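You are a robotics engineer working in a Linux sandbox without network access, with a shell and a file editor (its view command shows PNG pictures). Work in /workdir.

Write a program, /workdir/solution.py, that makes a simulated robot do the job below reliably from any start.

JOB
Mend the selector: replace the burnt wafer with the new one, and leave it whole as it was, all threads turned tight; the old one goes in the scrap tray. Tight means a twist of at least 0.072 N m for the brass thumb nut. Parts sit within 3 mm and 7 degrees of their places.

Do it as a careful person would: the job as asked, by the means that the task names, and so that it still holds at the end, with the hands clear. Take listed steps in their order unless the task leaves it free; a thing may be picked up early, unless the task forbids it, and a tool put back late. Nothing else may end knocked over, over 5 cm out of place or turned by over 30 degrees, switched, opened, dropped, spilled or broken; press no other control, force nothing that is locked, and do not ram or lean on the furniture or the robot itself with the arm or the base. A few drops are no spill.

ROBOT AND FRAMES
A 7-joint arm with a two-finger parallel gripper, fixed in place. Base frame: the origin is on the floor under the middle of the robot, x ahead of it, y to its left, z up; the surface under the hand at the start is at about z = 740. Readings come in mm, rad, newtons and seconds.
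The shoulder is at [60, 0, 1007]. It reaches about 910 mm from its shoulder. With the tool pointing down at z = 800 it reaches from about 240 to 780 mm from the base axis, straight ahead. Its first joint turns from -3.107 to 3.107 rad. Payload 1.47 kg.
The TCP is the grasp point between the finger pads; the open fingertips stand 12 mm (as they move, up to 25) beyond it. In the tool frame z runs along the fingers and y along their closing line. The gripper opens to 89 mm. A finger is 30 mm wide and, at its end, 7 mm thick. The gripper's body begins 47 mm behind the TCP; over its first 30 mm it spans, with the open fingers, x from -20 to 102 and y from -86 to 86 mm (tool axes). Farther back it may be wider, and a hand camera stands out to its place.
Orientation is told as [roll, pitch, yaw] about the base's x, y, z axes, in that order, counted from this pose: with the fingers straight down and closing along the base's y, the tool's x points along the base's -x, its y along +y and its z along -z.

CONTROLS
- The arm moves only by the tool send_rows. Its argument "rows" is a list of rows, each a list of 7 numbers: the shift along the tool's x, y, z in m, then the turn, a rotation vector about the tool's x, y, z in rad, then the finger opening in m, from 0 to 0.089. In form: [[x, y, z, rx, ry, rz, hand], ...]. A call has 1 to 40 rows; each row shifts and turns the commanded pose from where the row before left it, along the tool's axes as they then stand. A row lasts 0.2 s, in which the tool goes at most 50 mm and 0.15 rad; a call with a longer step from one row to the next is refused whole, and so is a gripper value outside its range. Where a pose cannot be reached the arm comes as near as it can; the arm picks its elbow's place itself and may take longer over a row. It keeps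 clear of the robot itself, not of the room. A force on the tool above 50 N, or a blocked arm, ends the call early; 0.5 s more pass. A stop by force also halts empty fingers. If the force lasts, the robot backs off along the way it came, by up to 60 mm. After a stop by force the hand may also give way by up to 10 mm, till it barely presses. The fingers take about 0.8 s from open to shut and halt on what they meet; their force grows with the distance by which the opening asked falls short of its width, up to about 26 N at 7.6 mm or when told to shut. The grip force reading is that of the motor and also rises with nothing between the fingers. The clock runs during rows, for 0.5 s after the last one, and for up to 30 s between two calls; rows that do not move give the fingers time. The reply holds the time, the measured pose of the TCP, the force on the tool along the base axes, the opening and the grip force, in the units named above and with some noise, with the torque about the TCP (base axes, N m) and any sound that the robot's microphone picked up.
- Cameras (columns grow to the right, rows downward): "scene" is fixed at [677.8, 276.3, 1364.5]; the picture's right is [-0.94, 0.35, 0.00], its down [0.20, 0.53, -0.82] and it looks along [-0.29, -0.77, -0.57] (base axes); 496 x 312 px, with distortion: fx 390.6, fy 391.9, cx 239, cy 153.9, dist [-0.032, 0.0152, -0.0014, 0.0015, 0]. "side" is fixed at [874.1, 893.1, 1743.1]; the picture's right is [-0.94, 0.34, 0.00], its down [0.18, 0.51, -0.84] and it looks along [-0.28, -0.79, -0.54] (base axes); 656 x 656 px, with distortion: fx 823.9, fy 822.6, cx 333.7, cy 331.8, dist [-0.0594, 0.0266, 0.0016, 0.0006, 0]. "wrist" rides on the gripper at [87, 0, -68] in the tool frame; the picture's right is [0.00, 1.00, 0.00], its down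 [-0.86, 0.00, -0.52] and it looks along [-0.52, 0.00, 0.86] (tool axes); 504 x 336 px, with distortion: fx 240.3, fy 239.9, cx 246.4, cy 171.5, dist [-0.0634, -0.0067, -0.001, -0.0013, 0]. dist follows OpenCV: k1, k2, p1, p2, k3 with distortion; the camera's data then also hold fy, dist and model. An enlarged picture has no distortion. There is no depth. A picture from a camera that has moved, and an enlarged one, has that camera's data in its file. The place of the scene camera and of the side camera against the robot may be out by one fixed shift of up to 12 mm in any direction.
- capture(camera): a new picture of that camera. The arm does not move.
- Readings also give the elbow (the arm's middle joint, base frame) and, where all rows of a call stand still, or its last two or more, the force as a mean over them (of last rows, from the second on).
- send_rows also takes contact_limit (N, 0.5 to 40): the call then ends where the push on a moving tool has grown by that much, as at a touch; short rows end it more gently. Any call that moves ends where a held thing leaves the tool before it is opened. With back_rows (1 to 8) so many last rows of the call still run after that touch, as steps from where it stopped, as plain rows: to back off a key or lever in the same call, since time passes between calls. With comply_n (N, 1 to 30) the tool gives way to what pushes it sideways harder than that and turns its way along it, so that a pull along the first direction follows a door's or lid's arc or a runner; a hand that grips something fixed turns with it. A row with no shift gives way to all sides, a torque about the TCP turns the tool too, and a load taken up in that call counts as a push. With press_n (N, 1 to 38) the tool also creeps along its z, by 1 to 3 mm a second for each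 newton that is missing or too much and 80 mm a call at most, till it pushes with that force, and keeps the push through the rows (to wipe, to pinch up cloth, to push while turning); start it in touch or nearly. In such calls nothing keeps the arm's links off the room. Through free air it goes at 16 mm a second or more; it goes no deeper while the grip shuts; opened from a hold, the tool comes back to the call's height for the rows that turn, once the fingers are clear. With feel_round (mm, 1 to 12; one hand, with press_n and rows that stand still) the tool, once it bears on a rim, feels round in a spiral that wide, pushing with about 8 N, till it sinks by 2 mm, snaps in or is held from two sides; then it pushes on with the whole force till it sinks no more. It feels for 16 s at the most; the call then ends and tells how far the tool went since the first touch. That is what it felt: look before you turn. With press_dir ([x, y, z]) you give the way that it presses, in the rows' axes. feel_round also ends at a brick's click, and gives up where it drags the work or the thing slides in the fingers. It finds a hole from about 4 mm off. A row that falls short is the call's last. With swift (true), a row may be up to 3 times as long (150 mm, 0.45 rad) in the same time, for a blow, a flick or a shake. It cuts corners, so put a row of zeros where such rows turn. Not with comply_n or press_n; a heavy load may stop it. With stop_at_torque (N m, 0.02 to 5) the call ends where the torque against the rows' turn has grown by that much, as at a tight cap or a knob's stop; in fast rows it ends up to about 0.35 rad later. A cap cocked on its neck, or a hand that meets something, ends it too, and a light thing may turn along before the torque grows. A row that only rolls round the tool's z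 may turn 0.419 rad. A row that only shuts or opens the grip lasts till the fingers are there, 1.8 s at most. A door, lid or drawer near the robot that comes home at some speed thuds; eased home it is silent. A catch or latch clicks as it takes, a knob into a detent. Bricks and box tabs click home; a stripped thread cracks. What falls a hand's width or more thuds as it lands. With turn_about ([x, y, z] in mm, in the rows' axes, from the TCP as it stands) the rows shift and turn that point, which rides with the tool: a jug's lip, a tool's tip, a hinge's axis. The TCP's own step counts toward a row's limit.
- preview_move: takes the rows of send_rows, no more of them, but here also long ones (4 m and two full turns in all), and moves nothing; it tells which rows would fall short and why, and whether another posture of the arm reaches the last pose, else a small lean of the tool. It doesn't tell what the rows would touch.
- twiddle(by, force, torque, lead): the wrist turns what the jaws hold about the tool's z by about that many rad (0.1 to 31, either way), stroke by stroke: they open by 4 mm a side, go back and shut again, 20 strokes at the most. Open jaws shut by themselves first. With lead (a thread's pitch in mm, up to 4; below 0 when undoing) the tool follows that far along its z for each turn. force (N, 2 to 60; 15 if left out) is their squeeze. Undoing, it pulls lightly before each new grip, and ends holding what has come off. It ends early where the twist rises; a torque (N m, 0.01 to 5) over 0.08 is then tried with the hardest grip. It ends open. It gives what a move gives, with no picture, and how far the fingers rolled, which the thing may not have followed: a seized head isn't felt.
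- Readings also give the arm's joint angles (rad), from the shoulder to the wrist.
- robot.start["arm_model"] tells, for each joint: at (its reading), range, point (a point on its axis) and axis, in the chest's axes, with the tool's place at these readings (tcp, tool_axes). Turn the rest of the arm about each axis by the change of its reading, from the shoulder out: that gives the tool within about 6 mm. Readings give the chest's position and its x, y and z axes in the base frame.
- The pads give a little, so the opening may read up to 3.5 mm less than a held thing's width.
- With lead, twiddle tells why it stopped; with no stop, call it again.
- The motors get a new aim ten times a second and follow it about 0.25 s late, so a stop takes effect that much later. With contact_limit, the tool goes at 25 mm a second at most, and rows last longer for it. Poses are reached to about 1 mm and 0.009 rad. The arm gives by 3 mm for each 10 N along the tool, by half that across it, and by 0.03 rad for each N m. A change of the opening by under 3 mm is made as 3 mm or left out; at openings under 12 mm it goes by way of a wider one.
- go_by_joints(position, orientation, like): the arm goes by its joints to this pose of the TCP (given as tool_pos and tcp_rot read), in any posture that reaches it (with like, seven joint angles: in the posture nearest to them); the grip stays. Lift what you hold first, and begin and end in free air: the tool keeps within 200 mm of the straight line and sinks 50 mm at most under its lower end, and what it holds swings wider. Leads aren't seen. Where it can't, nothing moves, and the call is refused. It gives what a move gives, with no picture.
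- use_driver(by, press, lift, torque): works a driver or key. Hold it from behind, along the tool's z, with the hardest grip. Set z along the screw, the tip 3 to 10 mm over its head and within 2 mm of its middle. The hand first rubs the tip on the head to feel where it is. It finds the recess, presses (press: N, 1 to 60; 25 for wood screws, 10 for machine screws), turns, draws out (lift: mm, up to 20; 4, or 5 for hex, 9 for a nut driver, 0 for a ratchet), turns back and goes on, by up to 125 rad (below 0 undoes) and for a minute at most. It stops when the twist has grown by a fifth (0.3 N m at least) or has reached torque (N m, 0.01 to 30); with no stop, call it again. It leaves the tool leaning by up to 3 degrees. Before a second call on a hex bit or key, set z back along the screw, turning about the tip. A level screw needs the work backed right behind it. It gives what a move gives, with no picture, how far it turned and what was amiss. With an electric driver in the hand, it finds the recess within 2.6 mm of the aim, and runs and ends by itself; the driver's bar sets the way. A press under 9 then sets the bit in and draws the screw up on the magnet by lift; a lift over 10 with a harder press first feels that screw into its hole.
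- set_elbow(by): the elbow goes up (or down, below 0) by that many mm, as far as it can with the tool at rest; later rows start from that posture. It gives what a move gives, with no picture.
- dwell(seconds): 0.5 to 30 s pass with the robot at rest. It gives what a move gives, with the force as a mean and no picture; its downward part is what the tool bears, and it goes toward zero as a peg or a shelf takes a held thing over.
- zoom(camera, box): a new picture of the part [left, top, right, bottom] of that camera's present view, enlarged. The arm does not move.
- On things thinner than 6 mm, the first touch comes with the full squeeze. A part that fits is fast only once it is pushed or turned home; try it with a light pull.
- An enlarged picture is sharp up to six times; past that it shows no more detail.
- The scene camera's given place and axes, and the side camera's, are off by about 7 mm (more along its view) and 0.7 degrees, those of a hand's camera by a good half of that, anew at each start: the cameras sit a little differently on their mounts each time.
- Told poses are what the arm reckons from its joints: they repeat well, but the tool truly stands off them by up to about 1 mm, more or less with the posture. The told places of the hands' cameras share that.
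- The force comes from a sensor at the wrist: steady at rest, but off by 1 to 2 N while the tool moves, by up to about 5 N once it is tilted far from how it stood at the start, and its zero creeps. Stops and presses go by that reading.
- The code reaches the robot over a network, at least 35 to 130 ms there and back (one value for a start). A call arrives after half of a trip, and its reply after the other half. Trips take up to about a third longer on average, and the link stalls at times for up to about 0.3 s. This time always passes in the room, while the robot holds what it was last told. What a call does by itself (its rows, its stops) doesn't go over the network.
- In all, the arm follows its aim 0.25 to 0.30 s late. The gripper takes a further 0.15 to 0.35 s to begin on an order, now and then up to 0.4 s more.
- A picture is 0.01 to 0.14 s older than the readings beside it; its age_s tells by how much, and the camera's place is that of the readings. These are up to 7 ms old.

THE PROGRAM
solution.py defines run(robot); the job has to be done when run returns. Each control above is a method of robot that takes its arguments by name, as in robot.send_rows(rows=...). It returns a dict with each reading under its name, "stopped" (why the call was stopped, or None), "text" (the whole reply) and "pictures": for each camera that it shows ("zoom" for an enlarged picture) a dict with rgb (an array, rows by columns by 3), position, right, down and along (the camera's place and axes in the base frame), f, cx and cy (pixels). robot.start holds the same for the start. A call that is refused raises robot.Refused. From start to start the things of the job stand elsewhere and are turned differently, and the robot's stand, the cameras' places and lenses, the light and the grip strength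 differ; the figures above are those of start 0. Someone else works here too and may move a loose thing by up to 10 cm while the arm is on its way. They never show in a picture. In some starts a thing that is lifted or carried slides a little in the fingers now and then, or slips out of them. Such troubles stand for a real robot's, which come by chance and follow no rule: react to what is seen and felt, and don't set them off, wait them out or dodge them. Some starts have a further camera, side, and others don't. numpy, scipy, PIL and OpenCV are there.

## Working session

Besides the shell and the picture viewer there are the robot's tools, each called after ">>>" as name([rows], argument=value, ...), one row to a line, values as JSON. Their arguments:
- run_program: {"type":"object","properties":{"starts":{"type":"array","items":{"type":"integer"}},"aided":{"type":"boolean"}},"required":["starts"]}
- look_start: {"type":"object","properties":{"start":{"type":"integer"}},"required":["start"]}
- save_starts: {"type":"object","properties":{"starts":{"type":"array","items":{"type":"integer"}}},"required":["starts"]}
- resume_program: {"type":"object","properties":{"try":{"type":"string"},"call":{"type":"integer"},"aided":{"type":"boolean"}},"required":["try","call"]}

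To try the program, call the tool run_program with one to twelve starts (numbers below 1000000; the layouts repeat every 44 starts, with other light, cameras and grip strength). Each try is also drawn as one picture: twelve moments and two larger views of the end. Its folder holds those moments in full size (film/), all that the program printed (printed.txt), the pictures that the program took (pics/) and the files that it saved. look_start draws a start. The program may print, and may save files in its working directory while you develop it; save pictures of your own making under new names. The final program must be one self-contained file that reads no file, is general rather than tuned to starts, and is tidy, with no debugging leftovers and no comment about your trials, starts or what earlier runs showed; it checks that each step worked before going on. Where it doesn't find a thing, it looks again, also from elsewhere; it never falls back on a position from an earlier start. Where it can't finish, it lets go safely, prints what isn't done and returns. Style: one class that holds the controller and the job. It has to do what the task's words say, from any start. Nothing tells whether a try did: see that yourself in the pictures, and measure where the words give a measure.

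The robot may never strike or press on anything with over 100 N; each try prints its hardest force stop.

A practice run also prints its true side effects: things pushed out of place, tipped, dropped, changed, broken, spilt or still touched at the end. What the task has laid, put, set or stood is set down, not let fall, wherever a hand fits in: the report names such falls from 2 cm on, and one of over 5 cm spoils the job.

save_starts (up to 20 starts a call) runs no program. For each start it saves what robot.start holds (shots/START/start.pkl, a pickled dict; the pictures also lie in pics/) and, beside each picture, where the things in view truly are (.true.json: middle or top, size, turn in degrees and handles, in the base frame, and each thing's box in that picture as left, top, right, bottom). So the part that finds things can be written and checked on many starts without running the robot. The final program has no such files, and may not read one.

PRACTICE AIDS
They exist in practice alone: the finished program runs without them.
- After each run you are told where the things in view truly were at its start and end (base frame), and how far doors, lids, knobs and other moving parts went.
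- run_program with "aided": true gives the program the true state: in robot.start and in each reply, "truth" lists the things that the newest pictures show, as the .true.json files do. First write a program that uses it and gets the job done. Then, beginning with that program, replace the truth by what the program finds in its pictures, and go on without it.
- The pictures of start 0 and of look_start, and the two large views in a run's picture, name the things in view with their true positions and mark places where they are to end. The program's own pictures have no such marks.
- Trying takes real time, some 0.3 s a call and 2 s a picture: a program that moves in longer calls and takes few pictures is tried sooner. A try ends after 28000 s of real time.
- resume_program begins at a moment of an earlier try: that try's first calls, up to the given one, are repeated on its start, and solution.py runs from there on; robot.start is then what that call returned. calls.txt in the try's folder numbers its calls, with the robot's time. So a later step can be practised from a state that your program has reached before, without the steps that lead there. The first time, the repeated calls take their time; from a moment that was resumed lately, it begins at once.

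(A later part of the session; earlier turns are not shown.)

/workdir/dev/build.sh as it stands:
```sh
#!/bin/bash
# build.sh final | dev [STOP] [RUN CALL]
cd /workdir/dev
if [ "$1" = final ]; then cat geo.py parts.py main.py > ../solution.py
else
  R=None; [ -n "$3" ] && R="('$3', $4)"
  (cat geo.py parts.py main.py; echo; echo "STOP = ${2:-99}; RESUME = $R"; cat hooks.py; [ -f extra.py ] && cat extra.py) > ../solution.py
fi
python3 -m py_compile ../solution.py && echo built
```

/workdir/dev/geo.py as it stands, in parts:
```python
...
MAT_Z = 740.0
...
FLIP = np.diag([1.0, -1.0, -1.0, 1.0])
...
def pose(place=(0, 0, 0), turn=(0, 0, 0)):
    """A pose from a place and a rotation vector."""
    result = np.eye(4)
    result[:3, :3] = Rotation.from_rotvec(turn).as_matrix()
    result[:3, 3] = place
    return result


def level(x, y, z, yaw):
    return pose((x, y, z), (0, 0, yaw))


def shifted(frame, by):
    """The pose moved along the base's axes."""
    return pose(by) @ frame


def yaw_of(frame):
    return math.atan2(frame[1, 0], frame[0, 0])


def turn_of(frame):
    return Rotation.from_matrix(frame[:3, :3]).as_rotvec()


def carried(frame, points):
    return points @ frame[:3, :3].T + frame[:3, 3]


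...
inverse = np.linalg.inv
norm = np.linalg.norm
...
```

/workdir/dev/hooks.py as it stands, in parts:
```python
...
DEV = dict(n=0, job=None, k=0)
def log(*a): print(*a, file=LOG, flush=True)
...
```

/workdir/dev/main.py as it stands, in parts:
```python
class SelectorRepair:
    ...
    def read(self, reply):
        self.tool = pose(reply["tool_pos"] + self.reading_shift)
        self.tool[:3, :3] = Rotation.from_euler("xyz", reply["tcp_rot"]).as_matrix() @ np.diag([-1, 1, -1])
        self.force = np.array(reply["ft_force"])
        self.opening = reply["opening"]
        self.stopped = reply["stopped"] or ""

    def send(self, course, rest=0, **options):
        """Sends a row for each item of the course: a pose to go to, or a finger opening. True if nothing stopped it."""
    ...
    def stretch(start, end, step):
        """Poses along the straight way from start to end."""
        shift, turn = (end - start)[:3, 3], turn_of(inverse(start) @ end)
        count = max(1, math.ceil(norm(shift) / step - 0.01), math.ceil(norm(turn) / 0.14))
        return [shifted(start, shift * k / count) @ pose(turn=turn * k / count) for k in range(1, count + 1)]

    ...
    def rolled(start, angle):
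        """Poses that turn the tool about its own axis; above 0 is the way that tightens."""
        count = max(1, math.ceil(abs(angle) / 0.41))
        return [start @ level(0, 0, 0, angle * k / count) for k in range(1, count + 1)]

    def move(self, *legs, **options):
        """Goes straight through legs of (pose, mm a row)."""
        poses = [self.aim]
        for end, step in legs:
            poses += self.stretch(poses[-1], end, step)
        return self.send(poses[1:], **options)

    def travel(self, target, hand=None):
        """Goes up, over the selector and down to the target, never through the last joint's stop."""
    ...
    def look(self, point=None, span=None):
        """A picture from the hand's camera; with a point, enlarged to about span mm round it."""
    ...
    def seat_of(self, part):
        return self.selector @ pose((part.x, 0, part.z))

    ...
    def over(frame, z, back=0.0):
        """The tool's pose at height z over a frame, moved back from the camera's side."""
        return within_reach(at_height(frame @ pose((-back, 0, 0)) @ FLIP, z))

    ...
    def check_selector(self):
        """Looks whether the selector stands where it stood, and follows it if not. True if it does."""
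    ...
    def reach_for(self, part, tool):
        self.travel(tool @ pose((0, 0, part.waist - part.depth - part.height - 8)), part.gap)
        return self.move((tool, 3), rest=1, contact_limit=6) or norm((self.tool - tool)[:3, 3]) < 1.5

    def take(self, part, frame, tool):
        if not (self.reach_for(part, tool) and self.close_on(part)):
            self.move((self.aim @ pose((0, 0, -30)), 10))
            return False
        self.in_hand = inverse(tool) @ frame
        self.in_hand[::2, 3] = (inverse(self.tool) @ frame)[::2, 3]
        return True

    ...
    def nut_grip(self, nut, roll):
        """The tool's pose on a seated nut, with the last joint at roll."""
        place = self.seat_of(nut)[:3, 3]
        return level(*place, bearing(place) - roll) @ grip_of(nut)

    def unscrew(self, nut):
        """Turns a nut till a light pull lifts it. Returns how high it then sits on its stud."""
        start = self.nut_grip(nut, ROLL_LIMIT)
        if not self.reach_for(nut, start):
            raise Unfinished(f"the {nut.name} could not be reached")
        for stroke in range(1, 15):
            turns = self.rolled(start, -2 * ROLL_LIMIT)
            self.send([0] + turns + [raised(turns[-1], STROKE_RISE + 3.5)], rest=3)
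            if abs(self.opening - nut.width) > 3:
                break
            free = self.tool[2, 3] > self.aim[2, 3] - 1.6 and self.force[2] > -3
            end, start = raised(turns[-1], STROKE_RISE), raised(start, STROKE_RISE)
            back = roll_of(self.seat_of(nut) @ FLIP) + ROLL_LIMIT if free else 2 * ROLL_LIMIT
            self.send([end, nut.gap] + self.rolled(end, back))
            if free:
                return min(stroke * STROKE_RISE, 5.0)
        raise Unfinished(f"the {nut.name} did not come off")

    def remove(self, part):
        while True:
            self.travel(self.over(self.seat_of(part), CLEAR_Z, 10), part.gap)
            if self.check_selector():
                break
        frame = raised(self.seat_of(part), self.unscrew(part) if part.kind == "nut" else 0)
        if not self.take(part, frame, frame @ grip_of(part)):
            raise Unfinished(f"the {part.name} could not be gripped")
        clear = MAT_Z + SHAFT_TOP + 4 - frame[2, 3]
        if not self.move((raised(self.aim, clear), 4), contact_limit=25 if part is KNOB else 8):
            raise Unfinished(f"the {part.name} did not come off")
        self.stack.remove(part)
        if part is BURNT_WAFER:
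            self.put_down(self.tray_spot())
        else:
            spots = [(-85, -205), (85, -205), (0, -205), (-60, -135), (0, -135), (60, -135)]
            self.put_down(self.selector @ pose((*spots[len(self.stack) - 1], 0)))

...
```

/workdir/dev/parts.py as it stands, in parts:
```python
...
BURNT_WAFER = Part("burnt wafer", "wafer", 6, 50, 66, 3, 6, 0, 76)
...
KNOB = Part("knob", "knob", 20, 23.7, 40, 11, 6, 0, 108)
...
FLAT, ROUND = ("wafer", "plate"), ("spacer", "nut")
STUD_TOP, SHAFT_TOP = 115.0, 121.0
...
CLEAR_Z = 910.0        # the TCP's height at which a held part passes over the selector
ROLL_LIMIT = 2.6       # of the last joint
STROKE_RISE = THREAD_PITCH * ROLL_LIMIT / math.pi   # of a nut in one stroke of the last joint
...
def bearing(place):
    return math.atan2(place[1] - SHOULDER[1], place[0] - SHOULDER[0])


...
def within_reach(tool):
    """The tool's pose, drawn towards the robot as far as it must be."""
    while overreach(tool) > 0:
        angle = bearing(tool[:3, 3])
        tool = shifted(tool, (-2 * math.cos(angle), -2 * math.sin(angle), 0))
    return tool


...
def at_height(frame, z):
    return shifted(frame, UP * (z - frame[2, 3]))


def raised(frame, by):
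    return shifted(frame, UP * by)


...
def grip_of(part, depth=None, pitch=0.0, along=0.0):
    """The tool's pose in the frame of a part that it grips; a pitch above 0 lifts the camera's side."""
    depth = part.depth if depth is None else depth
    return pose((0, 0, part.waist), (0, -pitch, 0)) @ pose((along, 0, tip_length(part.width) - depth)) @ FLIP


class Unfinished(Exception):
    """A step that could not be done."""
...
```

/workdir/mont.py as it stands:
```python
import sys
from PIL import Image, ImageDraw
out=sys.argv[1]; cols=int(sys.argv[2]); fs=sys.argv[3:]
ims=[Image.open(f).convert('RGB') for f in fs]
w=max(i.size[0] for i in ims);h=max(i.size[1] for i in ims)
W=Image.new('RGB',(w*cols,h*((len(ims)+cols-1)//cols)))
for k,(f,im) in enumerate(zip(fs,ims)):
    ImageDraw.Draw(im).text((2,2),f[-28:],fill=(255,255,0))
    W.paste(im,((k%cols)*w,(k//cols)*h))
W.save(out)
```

```bash
cd /workdir/dev && cat hooks.py && cat offl.py && ls /workdir
```

```text
# ======================= development harness =======================
import pickle, sys, os, time, traceback
np.set_printoptions(suppress=True, precision=2, linewidth=200)
LOG = open('log.txt', 'w')
DEV = dict(n=0, job=None, k=0)
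def log(*a): print(*a, file=LOG, flush=True)
def rel(T):
    j = DEV['job']
    if j is not None and j.selector is not None: T = inverse(j.selector) @ T
    return T
def ps(T, tool=False):
    T = rel(T); R = T @ FLIP if tool else T
    e = np.degrees(Rotation.from_matrix(R[:3, :3]).as_euler('xyz'))
    return '(%.2f %.2f %.2f | %.1f %.1f %.1f)' % (*T[:3, 3], *e)
def where():
    f = sys._getframe(2); names = []
    while f:
        if 'self' in f.f_locals and isinstance(f.f_locals['self'], SelectorRepair) and f.f_code.co_name not in ('send', 'run', 'wrapped'): names.append(f.f_code.co_name)
        f = f.f_back
    return '<'.join(names[:3])
SEEN = {}
def note_truth(truth):
    j = DEV['job']
    if j is None or j.selector is None: return
    for t in truth:
        if 'centre' not in t: continue
        old = SEEN.setdefault(t['name'], [])
        key = np.array([*t['centre'], t.get('tilt', 0) / 5])
        if old and all(norm(key - k) > 2.5 for k in old) and not (j.held and t['centre'][2] > 850):
            p = carried(inverse(j.selector), np.array(t['centre']))
            log('      TRUTH', t['name'], np.round(p), 'yaw %.0f' % np.degrees(wrap(math.radians(t['yaw']) - yaw_of(j.selector))), 'tilt', t.get('tilt'))
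        if all(norm(key - k) > 2.5 for k in old): old.append(key)
class Spy:
    def __init__(s, r): s._r = r; s.start = r.start; s.Refused = r.Refused
    def __getattr__(s, name):
        def call(**kw):
            try: o = getattr(s._r, name)(**kw)
            except s._r.Refused as e:
                log('REFUSED', name, e); raise
            DEV['n'] += 1
            if o.get('truth'): DEV['truth'] = o['truth']; note_truth(o['truth'])
            if 'tool_pos' in o:
                T = pose(o['tool_pos'] + DEV['job'].reading_shift); T[:3, :3] = Rotation.from_euler('xyz', o['tcp_rot']).as_matrix() @ np.diag([-1, 1, -1])
                j = DEV['job']; F = np.array(o['ft_force']); M = np.array(o['moment'])
                if j.selector is not None: F = j.selector[:3, :3].T @ F; M = j.selector[:3, :3].T @ M
                log(DEV['n'], 't%.0f' % o['clock'], where(), ps(T, True), 'F%.1f,%.1f,%.1f' % tuple(F), ('m%.1f' % o['mean force'][2]) if 'mean force' in o else '', 'Mz%.3f' % M[2], 'o%.1f/%.0f' % (o['opening'], o['grip_force']), 'j7 %.2f' % o['joint angles'][6], (o['stopped'] or '')[11:75])
                extra = [l for l in o['text'].split('\n') if not any(l.startswith(k) for k in ('clock', 'tool_pos', 'tcp_rot', 'ft_force', 'moment', 'opening', 'grip_force', 'joint', 'elbow', 'chest', 'mean force', 'stopped'))]
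                if extra: log('      TEXT', ' | '.join(extra)[:400])
            return o
        return call
PARTS = {p.name: p for p in [NEW_WAFER, BURNT_WAFER, TRAY] + UPPER_PARTS}
_refine = refine
def refine(views, piece, frame, spread, reach=1.5):
    out, q = _refine(views, piece, frame, spread, reach)
    name = next((n for n, p in SHAPES.items() if p is piece), 'selector'); v = views[-1]; j = DEV['job']
    hand = inverse(v['tool']) @ out
    e = np.degrees(Rotation.from_matrix((FLIP @ hand)[:3, :3]).as_euler('xyz'))
    log('   ', DEV['n'], 'FIT', where(), name, ps(out), 'q%.2f' % q, 'hand', hand[:3, 3], e)
    im = v['rgb'].copy(); P, _ = visible_edges(v, piece, out)
    for u in project(v, carried(out, P)): cv2.circle(im, (int(u[0] * 8), int(u[1] * 8)), 5, (0, 255, 0), -1, cv2.LINE_AA, 3)
    DEV['k'] += 1; cv2.imwrite('ov_%03d_%d.jpg' % (DEV['n'], DEV['k']), im[..., ::-1])
    return out, q
_look = SelectorRepair.look
def look(self, *a, **k):
    v = _look(self, *a, **k)
    pickle.dump({**{x: y for x, y in v.items() if x != 'rgb'}, 'selector': self.selector, 'lying': [(p.name, f) for p, f in self.lying.items()], 'stack': len(self.stack), 'held': self.held and self.held.name, 'in_hand': self.in_hand, 'where': where(), 'truth': DEV.get('truth')}, open('view_%03d.pkl' % DEV['n'], 'wb'))
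    return v
SelectorRepair.look = look
class Pk(pickle.Pickler):
    def persistent_id(s, o): return o.name if isinstance(o, Part) else None
class Un(pickle.Unpickler):
    def persistent_load(s, n): return PARTS[n]
def run(robot):
    spy = Spy(robot)
    if RESUME:
        st = Un(open('/workdir/runs/%s/state_%03d.pkl' % RESUME, 'rb')).load()
        job = SelectorRepair.__new__(SelectorRepair); job.__dict__.update(st['job']); job.robot = spy; job.read(robot.start); DEV['n'] = RESUME[1]; first = st['step']
    else:
        job = SelectorRepair(spy); first = 0
    DEV['job'] = job
    steps = job.steps()
    def wrap_step(k, fn):
        def wrapped(*a):
            if k < first: return
            if k >= STOP: return
            Pk(open('state_%03d.pkl' % DEV['n'], 'wb')).dump(dict(step=k, job={x: y for x, y in job.__dict__.items() if x not in ('robot', 'steps')}))
            log('== STEP', k, fn.__name__, [s.name for s in a], 'at call', DEV['n'], 'cpu %.0f' % time.process_time())
            try: return fn(*a)
            except Exception as e:
                log('!! ', repr(e)); raise
        return wrapped
    job.steps = lambda: [(wrap_step(k, st[0]),) + tuple(st[1:]) for k, st in enumerate(steps)]
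    job.run()
    Pk(open('state_%03d.pkl' % DEV['n'], 'wb')).dump(dict(step=STOP, job={x: y for x, y in job.__dict__.items() if x not in ('robot', 'steps')}))
    log('== END', DEV['n'], 'offset', job.camera_offset[:3, 3], np.degrees(turn_of(job.camera_offset)), 'selector', job.selector[:3, 3] if job.selector is not None else None)
import json,glob,sys
from PIL import Image
from geo import *
def load(f,fix=np.eye(4)):
    c=json.load(open(f[:-4]+'.json'))
    T=np.eye(4); T[:3,:3]=Rotation.from_matrix(np.array([c['right'],c['down'],c['along']]).T).as_matrix(); T[:3,3]=c['position']
    c['told']=T; c['pose']=T@fix; c['screens']=[]
    c['rgb']=np.array(Image.open(f).convert('RGB')); return c
def draw(view,items,k=2):
    im=cv2.resize(view['rgb'],None,fx=k,fy=k,interpolation=cv2.INTER_CUBIC)
    for piece,frame in items:
        P,N=visible_edges(view,piece,frame)
        for u in project(view,carried(frame,P)):
            cv2.circle(im,(int(round(((u[0]+.5)*k-.5)*8)),int(round(((u[1]+.5)*k-.5)*8))),8,(0,255,0),-1,cv2.LINE_AA,3)
    return im
def save(ims,cols,f='/workdir/m1.png'):
    h=max(i.shape[0] for i in ims); w=max(i.shape[1] for i in ims)
    out=np.zeros((h*((len(ims)+cols-1)//cols),w*cols,3),np.uint8)
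    for n,i in enumerate(ims): out[n//cols*h:n//cols*h+i.shape[0],n%cols*w:n%cols*w+i.shape[1]]=i
    Image.fromarray(out).save(f)
def ortho(v,frame,w,h,s):
    X,Y=np.meshgrid((np.arange(int(w*s))-w*s/2)/s,-(np.arange(int(h*s))-h*s/2)/s)
    uv=project(v,carried(frame,np.stack([X,Y,0*X],-1))).astype(np.float32)
    return cv2.remap(v['rgb'],uv,None,cv2.INTER_CUBIC)
def grid(im,s,step=10):
    im=im.copy(); h,w=im.shape[:2]
    for k in range(-20,21):
        x=int(w/2+k*step*s); y=int(h/2+k*step*s)
        col=(0,255,255) if k==0 else (0,200,0)
        if 0<=x<w: im[::4,x]=col
        if 0<=y<h: im[y,::4]=col
    return im
import pickle
exec(open('/workdir/dev/parts.py').read())
np.set_printoptions(suppress=True,precision=2,linewidth=170)
def view(run,n):
    v=pickle.load(open(f'/workdir/runs/{run}/view_{n:03d}.pkl','rb'))
    a=views(run); f=sorted(glob.glob(f'/workdir/runs/{run}/pics/*.png'),key=lambda x:int(x.split('/')[-1].split('_')[0]))[a.index(n)-len(a)]; v['rgb']=np.array(Image.open(f).convert('RGB')); return v
def views(run): return [int(f[-7:-4]) for f in sorted(glob.glob(f'/workdir/runs/{run}/view_*.pkl'))]
def eul(T): return np.degrees(Rotation.from_matrix(T[:3,:3]).as_euler('xyz'))
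__pycache__
body.py
dev
lib.py
lib2.py
lib3.py
m1.png
m2.png
mont.py
off.py
pics
runs
shots
solution.py
start0
summ.py
```

```bash
cd /workdir && ls runs | tail -30 && cat summ.py | head -50; ls runs/022*100*; cat shots/0/*.true.json | head -c 3500; ls shots/0
```

```text
012_start34
012_start36
012_start5
013_start0
014_start0
014_start5
015_start0
015_start5
016_start10
016_start19
016_start34
016_start5
017_start19
018_start19
019_start19
020_start19
021_start10
021_start25
022_start100
022_start101
022_start102
022_start103
022_start104
022_start105
022_start106
022_start107
022_start108
022_start109
022_start110
022_start111
import json,pickle,glob,numpy as np,sys
for s in range(48):
    try: d=pickle.load(open(f'shots/{s}/start.pkl','rb'))
    except: continue
    th={}
    for f in glob.glob(f'shots/{s}/pics/*.true.json'):
        for t in json.load(open(f))['things']:
            th[(t['name'],tuple(t.get('centre',t.get('top'))))]=t
    print(s,list(d['pictures']),d['tool_pos'],d['tcp_rot'],d['chest position'], d['joint angles'])
    o=''
    for k,t in sorted(th.items()):
        if 'spacer' in k[0] or 'nut' in k[0]: continue
        o+=f"   {k[0]} {[int(v) for v in k[1]]} y{t['yaw']:.0f}"
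    print(o, ' spacers',sum('spacer' in k[0] for k in th))
calls.txt
film
film.png
log.txt
ov_004_1.jpg
ov_006_2.jpg
ov_008_3.jpg
ov_010_4.jpg
ov_012_5.jpg
ov_012_6.jpg
ov_015_7.jpg
ov_018_8.jpg
ov_020_9.jpg
ov_030_10.jpg
ov_058_11.jpg
ov_086_12.jpg
ov_096_13.jpg
ov_106_14.jpg
ov_116_15.jpg
ov_126_16.jpg
ov_132_17.jpg
ov_133_18.jpg
ov_133_19.jpg
ov_141_20.jpg
pics
printed.txt
solution.py
state_000.pkl
state_018.pkl
state_028.pkl
state_056.pkl
state_084.pkl
state_094.pkl
state_104.pkl
state_114.pkl
state_124.pkl
state_139.pkl
state_150.pkl
view_003.pkl
view_004.pkl
view_006.pkl
view_008.pkl
view_010.pkl
view_012.pkl
view_014.pkl
view_015.pkl
view_017.pkl
view_018.pkl
view_020.pkl
view_030.pkl
view_058.pkl
view_086.pkl
view_096.pkl
view_106.pkl
view_116.pkl
view_126.pkl
view_132.pkl
view_133.pkl
view_141.pkl
view_148.pkl
view_150.pkl
pics
start.pklcat: 'shots/0/*.true.json': No such file or directory
```

View /workdir/start0/pics/000_scene.png

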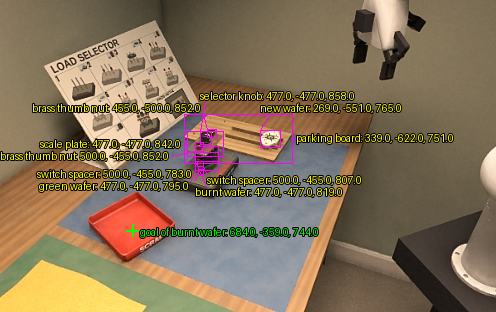

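```bash
cd /workdir/runs && sed -n '/STEP 1 /,/STEP 4/p' 022_start102/log.txt | cut -c1-210 | head -70; echo ----; tail -22 022_start106/log.txt | cut -c1-220
```

```text
== STEP 1 remove ['knob'] at call 18 cpu 7
19 t31 move<travel<remove (-9.99 0.18 169.21 | -0.1 0.1 -0.2) F0.3,-0.1,0.0  Mz0.010 o40.0/0 j7 1.34 
    20 FIT check_selector<remove selector (-0.03 -0.19 0.00 | 0.0 0.0 -0.0) q0.79 hand [ 10.25  -0.29 169.53] [ 0.16 -0.08  0.2 ]
21 t32 move<travel<reach_for (0.04 -0.41 159.81 | -0.2 0.1 -0.2) F-0.1,0.1,-0.1  Mz0.010 o40.0/0 j7 1.33 
22 t34 move<reach_for<take (-0.03 -0.48 137.91 | -0.2 0.1 -0.2) F-0.1,-0.2,-0.1  Mz0.010 o40.0/0 j7 1.32 
23 t35 close_on<take<remove (-0.03 -0.20 138.11 | -0.1 0.1 -0.2) F0.1,1.0,0.0 m0.0 Mz0.010 o23.6/28 j7 1.32 
24 t37 move<remove (-0.10 0.01 155.51 | -0.1 0.1 -0.2) F0.3,-0.0,-0.1  Mz0.010 o23.6/28 j7 1.32 
      TEXT heard: pop
      TRUTH selector knob [  59. -136.   22.] yaw -0 tilt 0
25 t39 move<travel<put_down (59.93 -135.49 42.31 | -0.1 0.1 -0.1) F0.1,-0.1,-0.3  Mz0.020 o23.6/28 j7 1.13 
      TRUTH selector knob [  60. -135.   10.] yaw -0 tilt 0
26 t42 move<put_down<remove (60.14 -135.28 30.61 | -0.1 0.1 0.1) F0.3,-0.0,0.5  Mz0.010 o23.6/28 j7 1.13 row 9: the force on the tool changed by as much as was asked; th
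27 t43 let_go<put_down<remove (60.14 -135.28 30.61 | -0.1 0.1 0.1) F0.3,-0.3,0.3 m0.3 Mz0.010 o39.6/0 j7 1.13 
28 t44 move<put_down<remove (59.79 -135.21 58.21 | 0.0 0.1 0.1) F0.1,-0.2,0.2  Mz0.010 o39.6/0 j7 1.13 
== STEP 2 remove ['right thumb nut'] at call 28 cpu 7
29 t46 move<travel<remove (21.75 -0.12 169.41 | -0.1 0.1 0.1) F0.1,-0.0,0.1  Mz0.010 o26.5/0 j7 1.28 
    30 FIT check_selector<remove selector (0.23 -0.19 0.00 | 0.0 0.0 0.0) q0.81 hand [-21.17  -0.27 169.35] [ 0.1  -0.12 -0.  ]
31 t50 move<travel<reach_for (31.65 -0.43 152.02 | -0.1 0.0 -74.5) F-0.0,-0.3,0.2  Mz0.010 o26.5/0 j7 2.48 
32 t52 move<reach_for<unscrew (32.08 -0.01 134.62 | -0.1 0.0 -74.4) F-0.1,0.0,-0.1  Mz0.020 o26.5/0 j7 2.48 
33 t57 unscrew<remove (32.08 -0.01 135.12 | 0.0 0.0 -136.7) F0.1,1.2,-9.2 m-7.4 Mz0.030 o18.7/28 j7 -2.36 
34 t61 unscrew<remove (31.87 0.63 135.42 | -0.1 -0.2 -74.7) F0.4,0.1,-0.5  Mz0.010 o26.8/0 j7 2.48 
35 t66 unscrew<remove (31.94 -0.01 136.22 | -0.1 0.2 -136.7) F0.0,1.4,-6.5 m-4.8 Mz0.030 o18.7/28 j7 -2.37 
36 t70 unscrew<remove (31.86 -0.36 136.22 | -0.1 0.0 -74.7) F0.2,-0.5,0.4  Mz0.010 o26.8/0 j7 2.49 
37 t75 unscrew<remove (31.72 -0.08 136.92 | 0.0 0.1 -136.7) F0.4,1.1,-6.9 m-5.2 Mz0.030 o18.7/28 j7 -2.37 
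38 t79 unscrew<remove (32.43 -0.65 136.72 | -0.1 0.2 -74.8) F0.4,-0.1,0.3  Mz0.010 o26.8/0 j7 2.48 
39 t83 unscrew<remove (31.79 -0.01 136.92 | 0.0 -0.2 -136.3) F0.5,2.6,-6.1 m-6.0 Mz0.020 o18.7/28 j7 -2.37 
40 t87 unscrew<remove (31.30 -0.22 137.02 | -0.1 -0.1 -74.7) F0.2,0.2,0.1  Mz0.000 o26.8/0 j7 2.48 
      TRUTH brass thumb nut [ 31.   0. 115.] yaw 45 tilt 0
41 t92 unscrew<remove (32.01 -0.08 137.52 | 0.0 0.2 -136.7) F0.4,1.3,-8.9 m-7.2 Mz0.030 o18.4/28 j7 -2.37 
42 t96 unscrew<remove (32.01 -0.08 138.02 | -0.2 0.2 -74.7) F0.2,-0.5,0.0  Mz0.010 o26.8/0 j7 2.49 
43 t101 unscrew<remove (31.80 0.27 138.62 | 0.1 0.1 -136.4) F0.6,3.0,-5.9 m-6.0 Mz0.000 o18.4/28 j7 -2.36 
44 t105 unscrew<remove (32.57 -0.65 138.12 | -0.1 0.0 -74.5) F0.5,-0.5,0.2  Mz0.010 o26.8/0 j7 2.48 
45 t110 unscrew<remove (32.43 0.34 139.82 | -0.0 -0.2 -136.4) F0.7,3.3,-3.6 m-3.5 Mz-0.010 o18.4/28 j7 -2.37 
46 t114 unscrew<remove (32.29 0.34 139.72 | 0.1 0.2 -74.7) F0.3,0.1,0.4  Mz0.010 o26.8/0 j7 2.48 
      TRUTH brass thumb nut [ 32.  -1. 121.] yaw -140 tilt 0
47 t119 unscrew<remove (32.43 -0.22 144.12 | -0.1 0.0 -136.7) F0.1,-0.4,0.0 m-0.1 Mz-0.010 o18.4/28 j7 -2.37 
48 t123 unscrew<remove (32.15 0.06 140.12 | -0.0 0.1 -0.2) F0.4,-0.4,0.3  Mz0.010 o26.8/0 j7 1.27 
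49 t124 move<travel<reach_for (32.08 0.13 157.32 | 0.0 0.1 0.2) F0.4,-0.0,0.3  Mz0.000 o26.8/0 j7 1.26 
50 t126 move<reach_for<take (32.15 0.20 139.82 | 0.0 0.1 0.2) F0.3,-0.1,0.3  Mz0.000 o26.8/0 j7 1.26 
51 t127 close_on<take<remove (32.15 -0.36 139.92 | 0.0 0.1 0.2) F0.5,-0.1,0.2 m0.4 Mz0.010 o18.7/28 j7 1.26 
52 t128 move<remove (32.15 -0.50 139.12 | -0.1 0.1 0.2) F0.9,1.5,0.1  Mz0.010 o18.7/28 j7 1.26 row 3: the force on the tool changed by as much as was asked; th
!!  Unfinished('the right thumb nut did not come off')
53 t132  (32.36 0.13 142.72 | 0.2 0.1 0.2) F-0.1,-0.5,0.4 m0.2 Mz0.010 o18.7/28 j7 1.26 
AFTER
55 t133 move<travel (-9.93 -0.74 211.82 | 0.1 0.0 0.2) F0.2,-0.4,0.2  Mz0.000 o88.7/0 j7 1.33 
== END 56 offset [ 1.88  0.25 -3.45] [0.05 0.15 0.02] selector [ 405.64 -548.95  740.  ]
----
72 t193 unscrew<remove (-30.90 -0.12 139.04 | -0.1 0.1 -64.2) F-0.1,-0.6,0.1  Mz-0.010 o26.9/0 j7 2.49 
73 t197 unscrew<remove (-31.82 -0.48 140.04 | -0.1 0.1 -125.5) F-0.0,0.8,-6.8 m-5.4 Mz0.000 o18.8/26 j7 -2.36 
74 t201 unscrew<remove (-32.11 0.08 139.34 | -0.2 0.1 -63.9) F0.0,-0.7,-0.2  Mz-0.010 o26.9/0 j7 2.49 
      TRUTH brass thumb nut [-32.  -0. 120.] yaw -133 tilt 0
75 t206 unscrew<remove (-31.89 0.01 143.54 | 0.1 0.2 -125.9) F-0.1,-0.4,-0.4 m-0.3 Mz-0.010 o18.8/26 j7 -2.35 
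76 t209 unscrew<remove (-32.10 -0.34 139.64 | 0.1 0.1 -0.1) F0.1,-0.4,-0.3  Mz-0.010 o26.9/0 j7 1.45 
77 t210 move<travel<reach_for (-32.38 -0.21 157.14 | 0.2 0.1 0.1) F0.2,-0.4,-0.4  Mz-0.010 o26.9/0 j7 1.45 
78 t212 move<reach_for<take (-32.18 0.01 139.94 | 0.1 0.2 0.1) F0.1,-0.4,-0.2  Mz-0.010 o26.9/0 j7 1.45 
79 t214 close_on<take<remove (-32.17 -0.42 140.04 | 0.1 0.2 0.1) F0.1,-2.2,0.1 m0.1 Mz0.010 o18.8/26 j7 1.45 
80 t215 move<remove (-32.17 -0.42 139.64 | 0.0 0.1 0.2) F0.4,0.1,-0.5  Mz-0.010 o18.8/25 j7 1.45 row 3: the force on the tool changed by as much as was asked; th
!!  Unfinished('the left thumb nut did not come off')
81 t217  (-32.17 -0.42 139.64 | 0.1 0.1 0.2) F0.4,0.2,-0.4 m-0.5 Mz-0.010 o18.8/26 j7 1.45 
AFTER
      TRUTH switch spacer [-33.  -4.  43.] yaw 4 tilt 0
      TRUTH switch spacer [-32.  -5.  67.] yaw 4 tilt 0
      TRUTH green wafer [-0. -3. 55.] yaw 3 tilt 0
      TRUTH scale plate [ -1.  -3. 102.] yaw 4 tilt 0
      TRUTH brass thumb nut [-33.  -4. 117.] yaw -130 tilt 0
      TRUTH burnt wafer [-0. -3. 79.] yaw 4 tilt 0
      TRUTH selector base [-0. -3. 60.] yaw 3 tilt 0
83 t219 move<travel (-10.38 -0.32 211.03 | 0.1 0.1 0.2) F0.2,-0.4,-0.4  Mz-0.010 o88.8/0 j7 1.41 
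== END 84 offset [-0.53 -4.17 -0.34] [-0.05  0.04  0.52] selector [ 442.5 -512.1  740. ]
```

```bash
cd /workdir && ls runs/022_start100/pics | tail -8; rm -f m1.png; python3 mont.py m1.png 2 $(ls runs/022_start100/pics/*wrist.png | tail -2) $(ls runs/022_start104/pics/*wrist.png | tail -2); cat runs/022_start104/printed.txt
```

```text
164_zoom.json
164_zoom.png
173_zoom.json
173_zoom.png
181_wrist.json
181_wrist.png
183_wrist.json
183_wrist.png
Not done: Slipped()
```

View /workdir/m1.png

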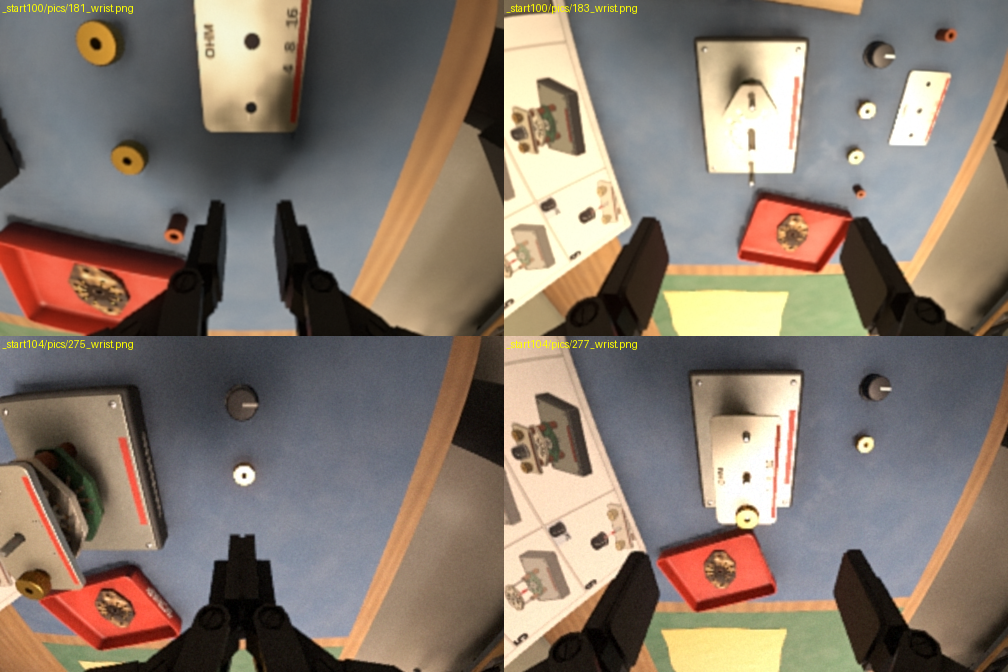

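```bash
cd /workdir/dev && cp main.py old/main_022.py && cp geo.py old/geo_022.py && cp parts.py old/parts_022.py && python3 - <<'EOF'
s=open('main.py').read()
a=s.index('    def unscrew(self, nut):'); b=s.index('        if part is BURNT_WAFER:\n            self.put_down')
s=s[:a]+'''    def unscrew(self, nut):
        """Turns a nut till a light pull lifts it, and keeps hold of it."""
        start = self.nut_grip(nut, ROLL_LIMIT)
        if not self.reach_for(nut, start):
            raise Unfinished(f"the {nut.name} could not be reached")
        for _ in range(14):
            turns = self.rolled(start, -2 * ROLL_LIMIT)
            self.send([0] + turns + [raised(turns[-1], STROKE_RISE + 3.5)], rest=3)
            if abs(self.opening - nut.width) > 3:
                break
            if self.tool[2, 3] > self.aim[2, 3] - 1.6 and self.force[2] > -3:
                self.held, self.in_hand = nut, inverse(grip_of(nut))
                return
            end, start = raised(turns[-1], STROKE_RISE), raised(start, STROKE_RISE)
            self.send([end, nut.gap] + self.rolled(end, 2 * ROLL_LIMIT))
        raise Unfinished(f"the {nut.name} did not come off")

    def remove(self, part):
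        while True:
            self.travel(self.over(self.seat_of(part), CLEAR_Z, 10), part.gap)
            if self.check_selector():
                break
        frame = self.seat_of(part)
        if part.kind == "nut":
            self.unscrew(part)
        elif not self.take(part, frame, frame @ grip_of(part)):
            raise Unfinished(f"the {part.name} could not be gripped")
        clear = MAT_Z + SHAFT_TOP + 4 - (self.tool @ self.in_hand)[2, 3]
        if not self.move((raised(self.aim, clear), 4), contact_limit=25 if part is KNOB else 8):
            raise Unfinished(f"the {part.name} did not come off")
        self.stack.remove(part)
'''+s[b:]
open('main.py','w').write(s)
EOF
cat > extra.py <<'EOF'

import random
def survey_data(self, part, where_dropped):
    self.held = None
    self.send([89], rest=8)
    spot = level(*where_dropped[:2], MAT_Z, yaw_of(self.selector))
    names = {'knob': 'selector knob', 'nut': 'brass thumb nut', 'spacer': 'switch spacer', 'plate': 'scale plate', 'wafer': 'burnt wafer'}
    target = None
    for roll, z, back in ((1.57, 960, 30), (0, 950, 30), (-1.57, 930, 30)):
        self.travel(self.over(level(*spot[:3, 3], bearing(spot[:3, 3]) - roll), z, back), 89)
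        self.look()
        known = [(self.seat_of(p) @ pose((0, 0, p.height / 2)))[:3, 3] for p in self.stack if p.kind == part.kind]
        known += [(self.selector @ pose((x, 0, z)))[:3, 3] for x in (-32, 32) for z in (43, 67)] * (part.kind == 'spacer')
        known += DEV.setdefault('landed', {}).setdefault(part.kind, [])
        mine = [t for t in DEV['truth'] if t['name'] == names[part.kind] and all(norm(np.array(t['centre']) - k) > 5 for k in known)]
        if mine:
            target = np.array(mine[0]['centre'], float)
            log('LANDED', part.name, np.round(carried(inverse(self.selector), target)), 'tilt', mine[0].get('tilt'), 'from', np.round(carried(inverse(self.selector), where_dropped)), 'view', DEV['n'])
        if target is not None:
            self.look(target + np.random.uniform(-4, 4, 3), max(75, 2 * part.width + 30))
    if target is None: log('LOST', part.name)
    else: DEV['landed'][part.kind].append(target)
def put_down(self, frame):
    part = self.held
    rng = DEV.setdefault('rng', random.Random(int(abs(self.selector[0, 3]) * 1000)))
    tumble = TUMBLE and part.kind not in FLAT
    here = at_height(self.aim, CLEAR_Z - 15)
    self.travel(at_height(self.over(here @ FLIP if part.kind != 'nut' else level(*here[:3, 3], yaw_of(self.selector)), 0), CLEAR_Z - 15))
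    here = self.aim
    there = within_reach(at_height(frame @ inverse(self.in_hand), CLEAR_Z - 15))
    if tumble:
        there = shifted(there, self.selector[:3, :3] @ (rng.uniform(-120, 160), rng.uniform(-20, 40), 0))
        self.travel(there)
        self.move((there @ pose(turn=(0, rng.uniform(0.7, 1.3), 0)), 20))
        self.held = None
        self.send([part.gap], rest=3)
        at = self.tool[:3, 3]
        self.move((there, 20))
    else:
        inward = rng.random() < 0.5
        share = rng.uniform(0.15, 1.0)
        way = self.stretch(here, there, 25)
        if inward:
            self.travel(there); way = self.stretch(there, here, 25); share = 1.1 - share
        k = max(0, min(len(way) - 1, int(share * len(way)) - 2))
        self.held = None
        rows, last = [], self.aim
        for i, item in enumerate(way):
            step, last = inverse(last) @ item, item
            rows.append(np.round([*step[:3, 3] / 1000, *turn_of(step), (part.width + 8) / 1000 * (i >= k)], 7).tolist())
        self.read(self.robot.send_rows(rows=rows)); self.aim = last; self.hand = part.gap
        at = way[min(len(way) - 1, k + 1)][:3, 3]
        log('DROP', part.name, 'inward', inward)
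    survey_data(self, part, at)
SelectorRepair.put_down = put_down
TUMBLE = False
EOF
./build.sh dev 8
```

```text
built
```

>>> run_program(starts=[112,113,114,115,116,117,118,119,120,121,122,123], aided=true)

```text
start 112: the simulator could not run this start; take another

start 113: the simulator could not run this start; take another

start 114: the simulator could not run this start; take another

start 115: the simulator could not run this start; take another

start 116: the simulator could not run this start; take another

start 117: the simulator could not run this start; take another

start 118: the simulator could not run this start; take another

start 119: the simulator could not run this start; take another

start 120: the simulator could not run this start; take another

start 121: the simulator could not run this start; take another

start 122: the simulator could not run this start; take another

start 123: the simulator could not run this start; take another
```

```bash
cd /workdir; ls runs | tail -4; df -h /workdir /tmp | cat; du -sh runs; free -g | cat
```

```text
023_start120
023_start121
023_start122
023_start123
Filesystem      Size  Used Avail Use% Mounted on
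/dev/vda        252G  2.1G   80G   3% /
/dev/vda        252G  2.1G   80G   3% /
494M	runs
               total        used        free      shared  buff/cache   available
Mem:               3           0           3           0           0           3
Swap:              0           0           0
```

>>> run_program(starts=[112], aided=true)

```text
start 112: the simulator could not run this start; take another
```

```bash
cd /workdir; ls -la --time-style=full-iso runs/023_start112 runs/023_start113 runs/024* | head -60; for f in runs/023_start11[2-5]/log.txt runs/024*/log.txt; do echo "## $f"; tail -5 $f | cut -c1-200; done; ps aux --sort=-%cpu | head -8; uptime
```

```text
runs/023_start112:
total 592
drwxr-xr-x  4 agent agent  4096 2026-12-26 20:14:12.388023094 +0000 .
drwxr-xr-x 56 agent agent  4096 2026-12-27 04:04:03.801212160 +0000 ..
drwxr-xr-x  2 agent agent  4096 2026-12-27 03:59:55.889201704 +0000 .link
-rw-r--r--  1 agent agent  2994 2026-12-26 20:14:20.272023426 +0000 log.txt
-rw-r--r--  1 agent agent 56143 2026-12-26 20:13:26.000021137 +0000 ov_004_1.jpg
-rw-r--r--  1 agent agent 50687 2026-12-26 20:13:31.771351510 +0000 ov_006_2.jpg
-rw-r--r--  1 agent agent 47047 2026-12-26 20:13:38.970013969 +0000 ov_008_3.jpg
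-rw-r--r--  1 agent agent 49712 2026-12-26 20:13:44.830487060 +0000 ov_010_4.jpg
-rw-r--r--  1 agent agent 53525 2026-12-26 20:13:51.286220728 +0000 ov_012_5.jpg
-rw-r--r--  1 agent agent 53495 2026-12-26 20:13:51.960425790 +0000 ov_012_6.jpg
-rw-r--r--  1 agent agent 38319 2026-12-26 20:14:00.016439012 +0000 ov_015_7.jpg
-rw-r--r--  1 agent agent 40909 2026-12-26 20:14:09.328655603 +0000 ov_018_8.jpg
-rw-r--r--  1 agent agent 52750 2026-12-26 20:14:12.389242842 +0000 ov_020_9.jpg
drwxr-xr-x  2 agent agent  4096 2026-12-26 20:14:11.982370441 +0000 pics
-rw-r--r--  1 agent agent     0 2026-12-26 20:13:15.881470074 +0000 printed.txt
-rw-r--r--  1 agent agent 53630 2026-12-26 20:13:15.395343947 +0000 solution.py
-rw-r--r--  1 agent agent  1732 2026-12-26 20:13:16.145934673 +0000 state_000.pkl
-rw-r--r--  1 agent agent  5454 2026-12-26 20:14:09.349579758 +0000 state_018.pkl
-rw-r--r--  1 agent agent  3515 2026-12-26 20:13:19.876387582 +0000 view_003.pkl
-rw-r--r--  1 agent agent  3547 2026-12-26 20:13:22.155225332 +0000 view_004.pkl
-rw-r--r--  1 agent agent  3712 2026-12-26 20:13:28.538830468 +0000 view_006.pkl
-rw-r--r--  1 agent agent  3712 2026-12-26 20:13:36.491880716 +0000 view_008.pkl
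-rw-r--r--  1 agent agent  3712 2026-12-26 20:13:41.896107601 +0000 view_010.pkl
-rw-r--r--  1 agent agent  3966 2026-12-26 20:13:48.584155925 +0000 view_012.pkl
-rw-r--r--  1 agent agent  4297 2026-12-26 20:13:54.700644140 +0000 view_014.pkl
-rw-r--r--  1 agent agent  3935 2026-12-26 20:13:59.914462609 +0000 view_015.pkl
-rw-r--r--  1 agent agent  3849 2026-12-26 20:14:02.891776579 +0000 view_017.pkl
-rw-r--r--  1 agent agent  3741 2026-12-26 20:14:09.129567640 +0000 view_018.pkl
-rw-r--r--  1 agent agent  4301 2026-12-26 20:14:12.016303405 +0000 view_020.pkl

runs/023_start113:
total 596
drwxr-xr-x  4 agent agent  4096 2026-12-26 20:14:22.368023515 +0000 .
drwxr-xr-x 56 agent agent  4096 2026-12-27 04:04:03.801212160 +0000 ..
drwxr-xr-x  2 agent agent  4096 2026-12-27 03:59:57.565201775 +0000 .link
-rw-r--r--  1 agent agent  3084 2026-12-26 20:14:32.856023957 +0000 log.txt
-rw-r--r--  1 agent agent 58242 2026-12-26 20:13:31.072062869 +0000 ov_004_1.jpg
-rw-r--r--  1 agent agent 50761 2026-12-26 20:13:37.373216076 +0000 ov_006_2.jpg
-rw-r--r--  1 agent agent 47366 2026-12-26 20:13:44.007951602 +0000 ov_008_3.jpg
-rw-r--r--  1 agent agent 49953 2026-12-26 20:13:50.736271624 +0000 ov_010_4.jpg
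-rw-r--r--  1 agent agent 52603 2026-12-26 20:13:58.609608766 +0000 ov_012_5.jpg
-rw-r--r--  1 agent agent 52608 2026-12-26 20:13:59.860322940 +0000 ov_012_6.jpg
-rw-r--r--  1 agent agent 40924 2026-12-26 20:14:10.161662868 +0000 ov_015_7.jpg
-rw-r--r--  1 agent agent 38196 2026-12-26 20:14:19.375380819 +0000 ov_018_8.jpg
-rw-r--r--  1 agent agent 50471 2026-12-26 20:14:22.372430442 +0000 ov_020_9.jpg
drwxr-xr-x  2 agent agent  4096 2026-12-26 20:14:22.005735190 +0000 pics
-rw-r--r--  1 agent agent     0 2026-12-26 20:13:17.561505756 +0000 printed.txt
-rw-r--r--  1 agent agent 53630 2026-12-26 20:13:17.050575411 +0000 solution.py
-rw-r--r--  1 agent agent  1732 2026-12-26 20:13:18.142884492 +0000 state_000.pkl
-rw-r--r--  1 agent agent  5454 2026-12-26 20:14:19.376024039 +0000 state_018.pkl
-rw-r--r--  1 agent agent  3769 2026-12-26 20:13:21.632783988 +0000 view_003.pkl
-rw-r--r--  1 agent agent  3801 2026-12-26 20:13:27.816136731 +0000 view_004.pkl
-rw-r--r--  1 agent agent  3966 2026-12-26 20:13:33.872021469 +0000 view_006.pkl
-rw-r--r--  1 agent agent  3963 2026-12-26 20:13:41.941341214 +0000 view_008.pkl
-rw-r--r--  1 agent agent  3963 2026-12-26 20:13:47.083749972 +0000 view_010.pkl
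-rw-r--r--  1 agent agent  3963 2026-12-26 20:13:54.167685229 +0000 view_012.pkl
-rw-r--r--  1 agent agent  4048 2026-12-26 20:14:03.211303547 +0000 view_014.pkl
-rw-r--r--  1 agent agent  4186 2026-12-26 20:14:10.019258157 +0000 view_015.pkl
## runs/023_start112/log.txt
21 t34 move<travel<reach_for (-0.65 0.08 160.91 | -0.1 0.1 -0.0) F0.3,0.3,-0.3  Mz0.000 o39.7/0 j7 1.45 
22 t37 move<reach_for<take (-0.58 0.30 137.51 | -0.1 0.1 -0.0) F0.2,-0.1,-0.3  Mz0.000 o39.7/0 j7 1.45 
23 t38 close_on<take<remove (-0.58 0.15 137.71 | -0.1 0.1 -0.0) F0.2,-1.1,0.0 m-0.2 Mz0.000 o23.6/28 j7 1.45 
24 t40 move<remove (-0.65 0.51 154.51 | -0.1 0.1 -0.0) F0.0,0.3,-0.8  Mz-0.020 o23.6/27 j7 1.45 
      TEXT heard: pop
## runs/023_start113/log.txt
21 t34 move<travel<reach_for (0.28 0.47 160.92 | -0.1 -0.1 0.2) F0.1,0.1,0.0  Mz0.000 o39.7/0 j7 1.34 
22 t37 move<reach_for<take (0.21 -0.16 137.72 | -0.1 -0.1 0.2) F0.1,-0.0,0.0  Mz0.000 o39.7/0 j7 1.34 
23 t38 close_on<take<remove (-0.49 0.26 137.42 | -0.1 -0.1 0.2) F0.1,-0.3,0.0 m0.2 Mz0.010 o23.7/28 j7 1.34 
24 t40 move<remove (-0.57 -0.23 154.12 | -0.1 -0.1 0.2) F0.2,0.2,-0.3  Mz0.010 o23.7/28 j7 1.34 
      TEXT heard: pop
## runs/023_start114/log.txt
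21 t35 move<travel<reach_for (0.58 0.19 160.68 | -0.0 -0.1 -0.1) F0.2,-0.1,-0.1  Mz0.000 o40.0/0 j7 1.41 
22 t37 move<reach_for<take (0.02 0.19 137.68 | -0.0 -0.1 -0.1) F0.2,0.1,0.0  Mz0.000 o40.0/0 j7 1.43 
23 t38 close_on<take<remove (0.09 -0.16 137.98 | -0.1 -0.1 -0.1) F0.1,-1.3,0.7 m0.4 Mz0.000 o23.8/24 j7 1.43 
24 t40 move<remove (0.44 0.47 154.88 | -0.0 -0.1 -0.1) F0.1,-0.1,-0.2  Mz0.000 o23.8/24 j7 1.43 
      TEXT heard: pop
## runs/023_start115/log.txt
21 t33 move<travel<reach_for (0.08 0.34 160.29 | -0.1 -0.1 -0.2) F0.1,0.2,0.0  Mz0.010 o40.0/0 j7 1.55 
22 t36 move<reach_for<take (0.57 0.41 138.19 | -0.1 -0.1 -0.2) F0.1,0.1,-0.1  Mz0.010 o40.0/0 j7 1.55 
23 t37 close_on<take<remove (0.65 0.34 138.29 | -0.1 -0.1 -0.2) F0.1,-0.5,0.2 m0.1 Mz0.010 o23.7/28 j7 1.55 
24 t39 move<remove (-0.27 0.27 155.09 | -0.1 -0.1 -0.2) F-0.2,0.1,-0.4  Mz0.000 o23.7/28 j7 1.55 
      TEXT heard: pop
## runs/024_start112/log.txt
21 t33 move<travel<reach_for (0.39 -0.17 160.92 | 0.2 0.0 -0.0) F-0.2,-0.2,0.1  Mz-0.010 o39.7/0 j7 1.41 
22 t36 move<reach_for<take (-0.18 -0.03 138.02 | 0.1 0.0 -0.0) F0.1,0.6,-0.2  Mz0.000 o39.7/0 j7 1.42 
23 t37 close_on<take<remove (-0.11 -0.10 138.02 | 0.1 0.0 -0.0) F0.1,-0.1,0.0 m-0.0 Mz0.000 o23.6/28 j7 1.42 
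24 t38 move<remove (0.04 -0.10 155.02 | 0.2 0.0 -0.0) F0.2,0.4,-0.2  Mz-0.010 o23.6/28 j7 1.42 
      TEXT heard: pop
USER       PID %CPU %MEM    VSZ   RSS TTY      STAT START   TIME COMMAND
root         1  0.2  0.3  65468 13292 ?        S<Ll Dec26   3:16 /process_api --firecracker-init --addr 0.0.0.0:2024 --max-ws-buffer-size 32768 --block-local-connections --log-vsock-port 5002 --control-vsock-port 5001 --listen-vsock-port 2024 --tcp-readiness-only --auth-required
root        41  0.0  0.0      0     0 ?        S    Dec26   0:03 [kcompactd0]
root      4548  0.0  0.0      0     0 ?        I    Dec26   0:02 [kworker/0:1-cgroup_pidlist_destroy]
root        43  0.0  0.0      0     0 ?        SN   Dec26   0:02 [khugepaged]
root      4654  0.0  0.0      0     0 ?        I    03:59   0:01 [kworker/0:2-mm_percpu_wq]
root        15  0.0  0.0      0     0 ?        I    Dec26   0:01 [rcu_preempt]
 11:50:58 up 18:45,  0 users,  load average: 0.79, 0.96, 0.98
```

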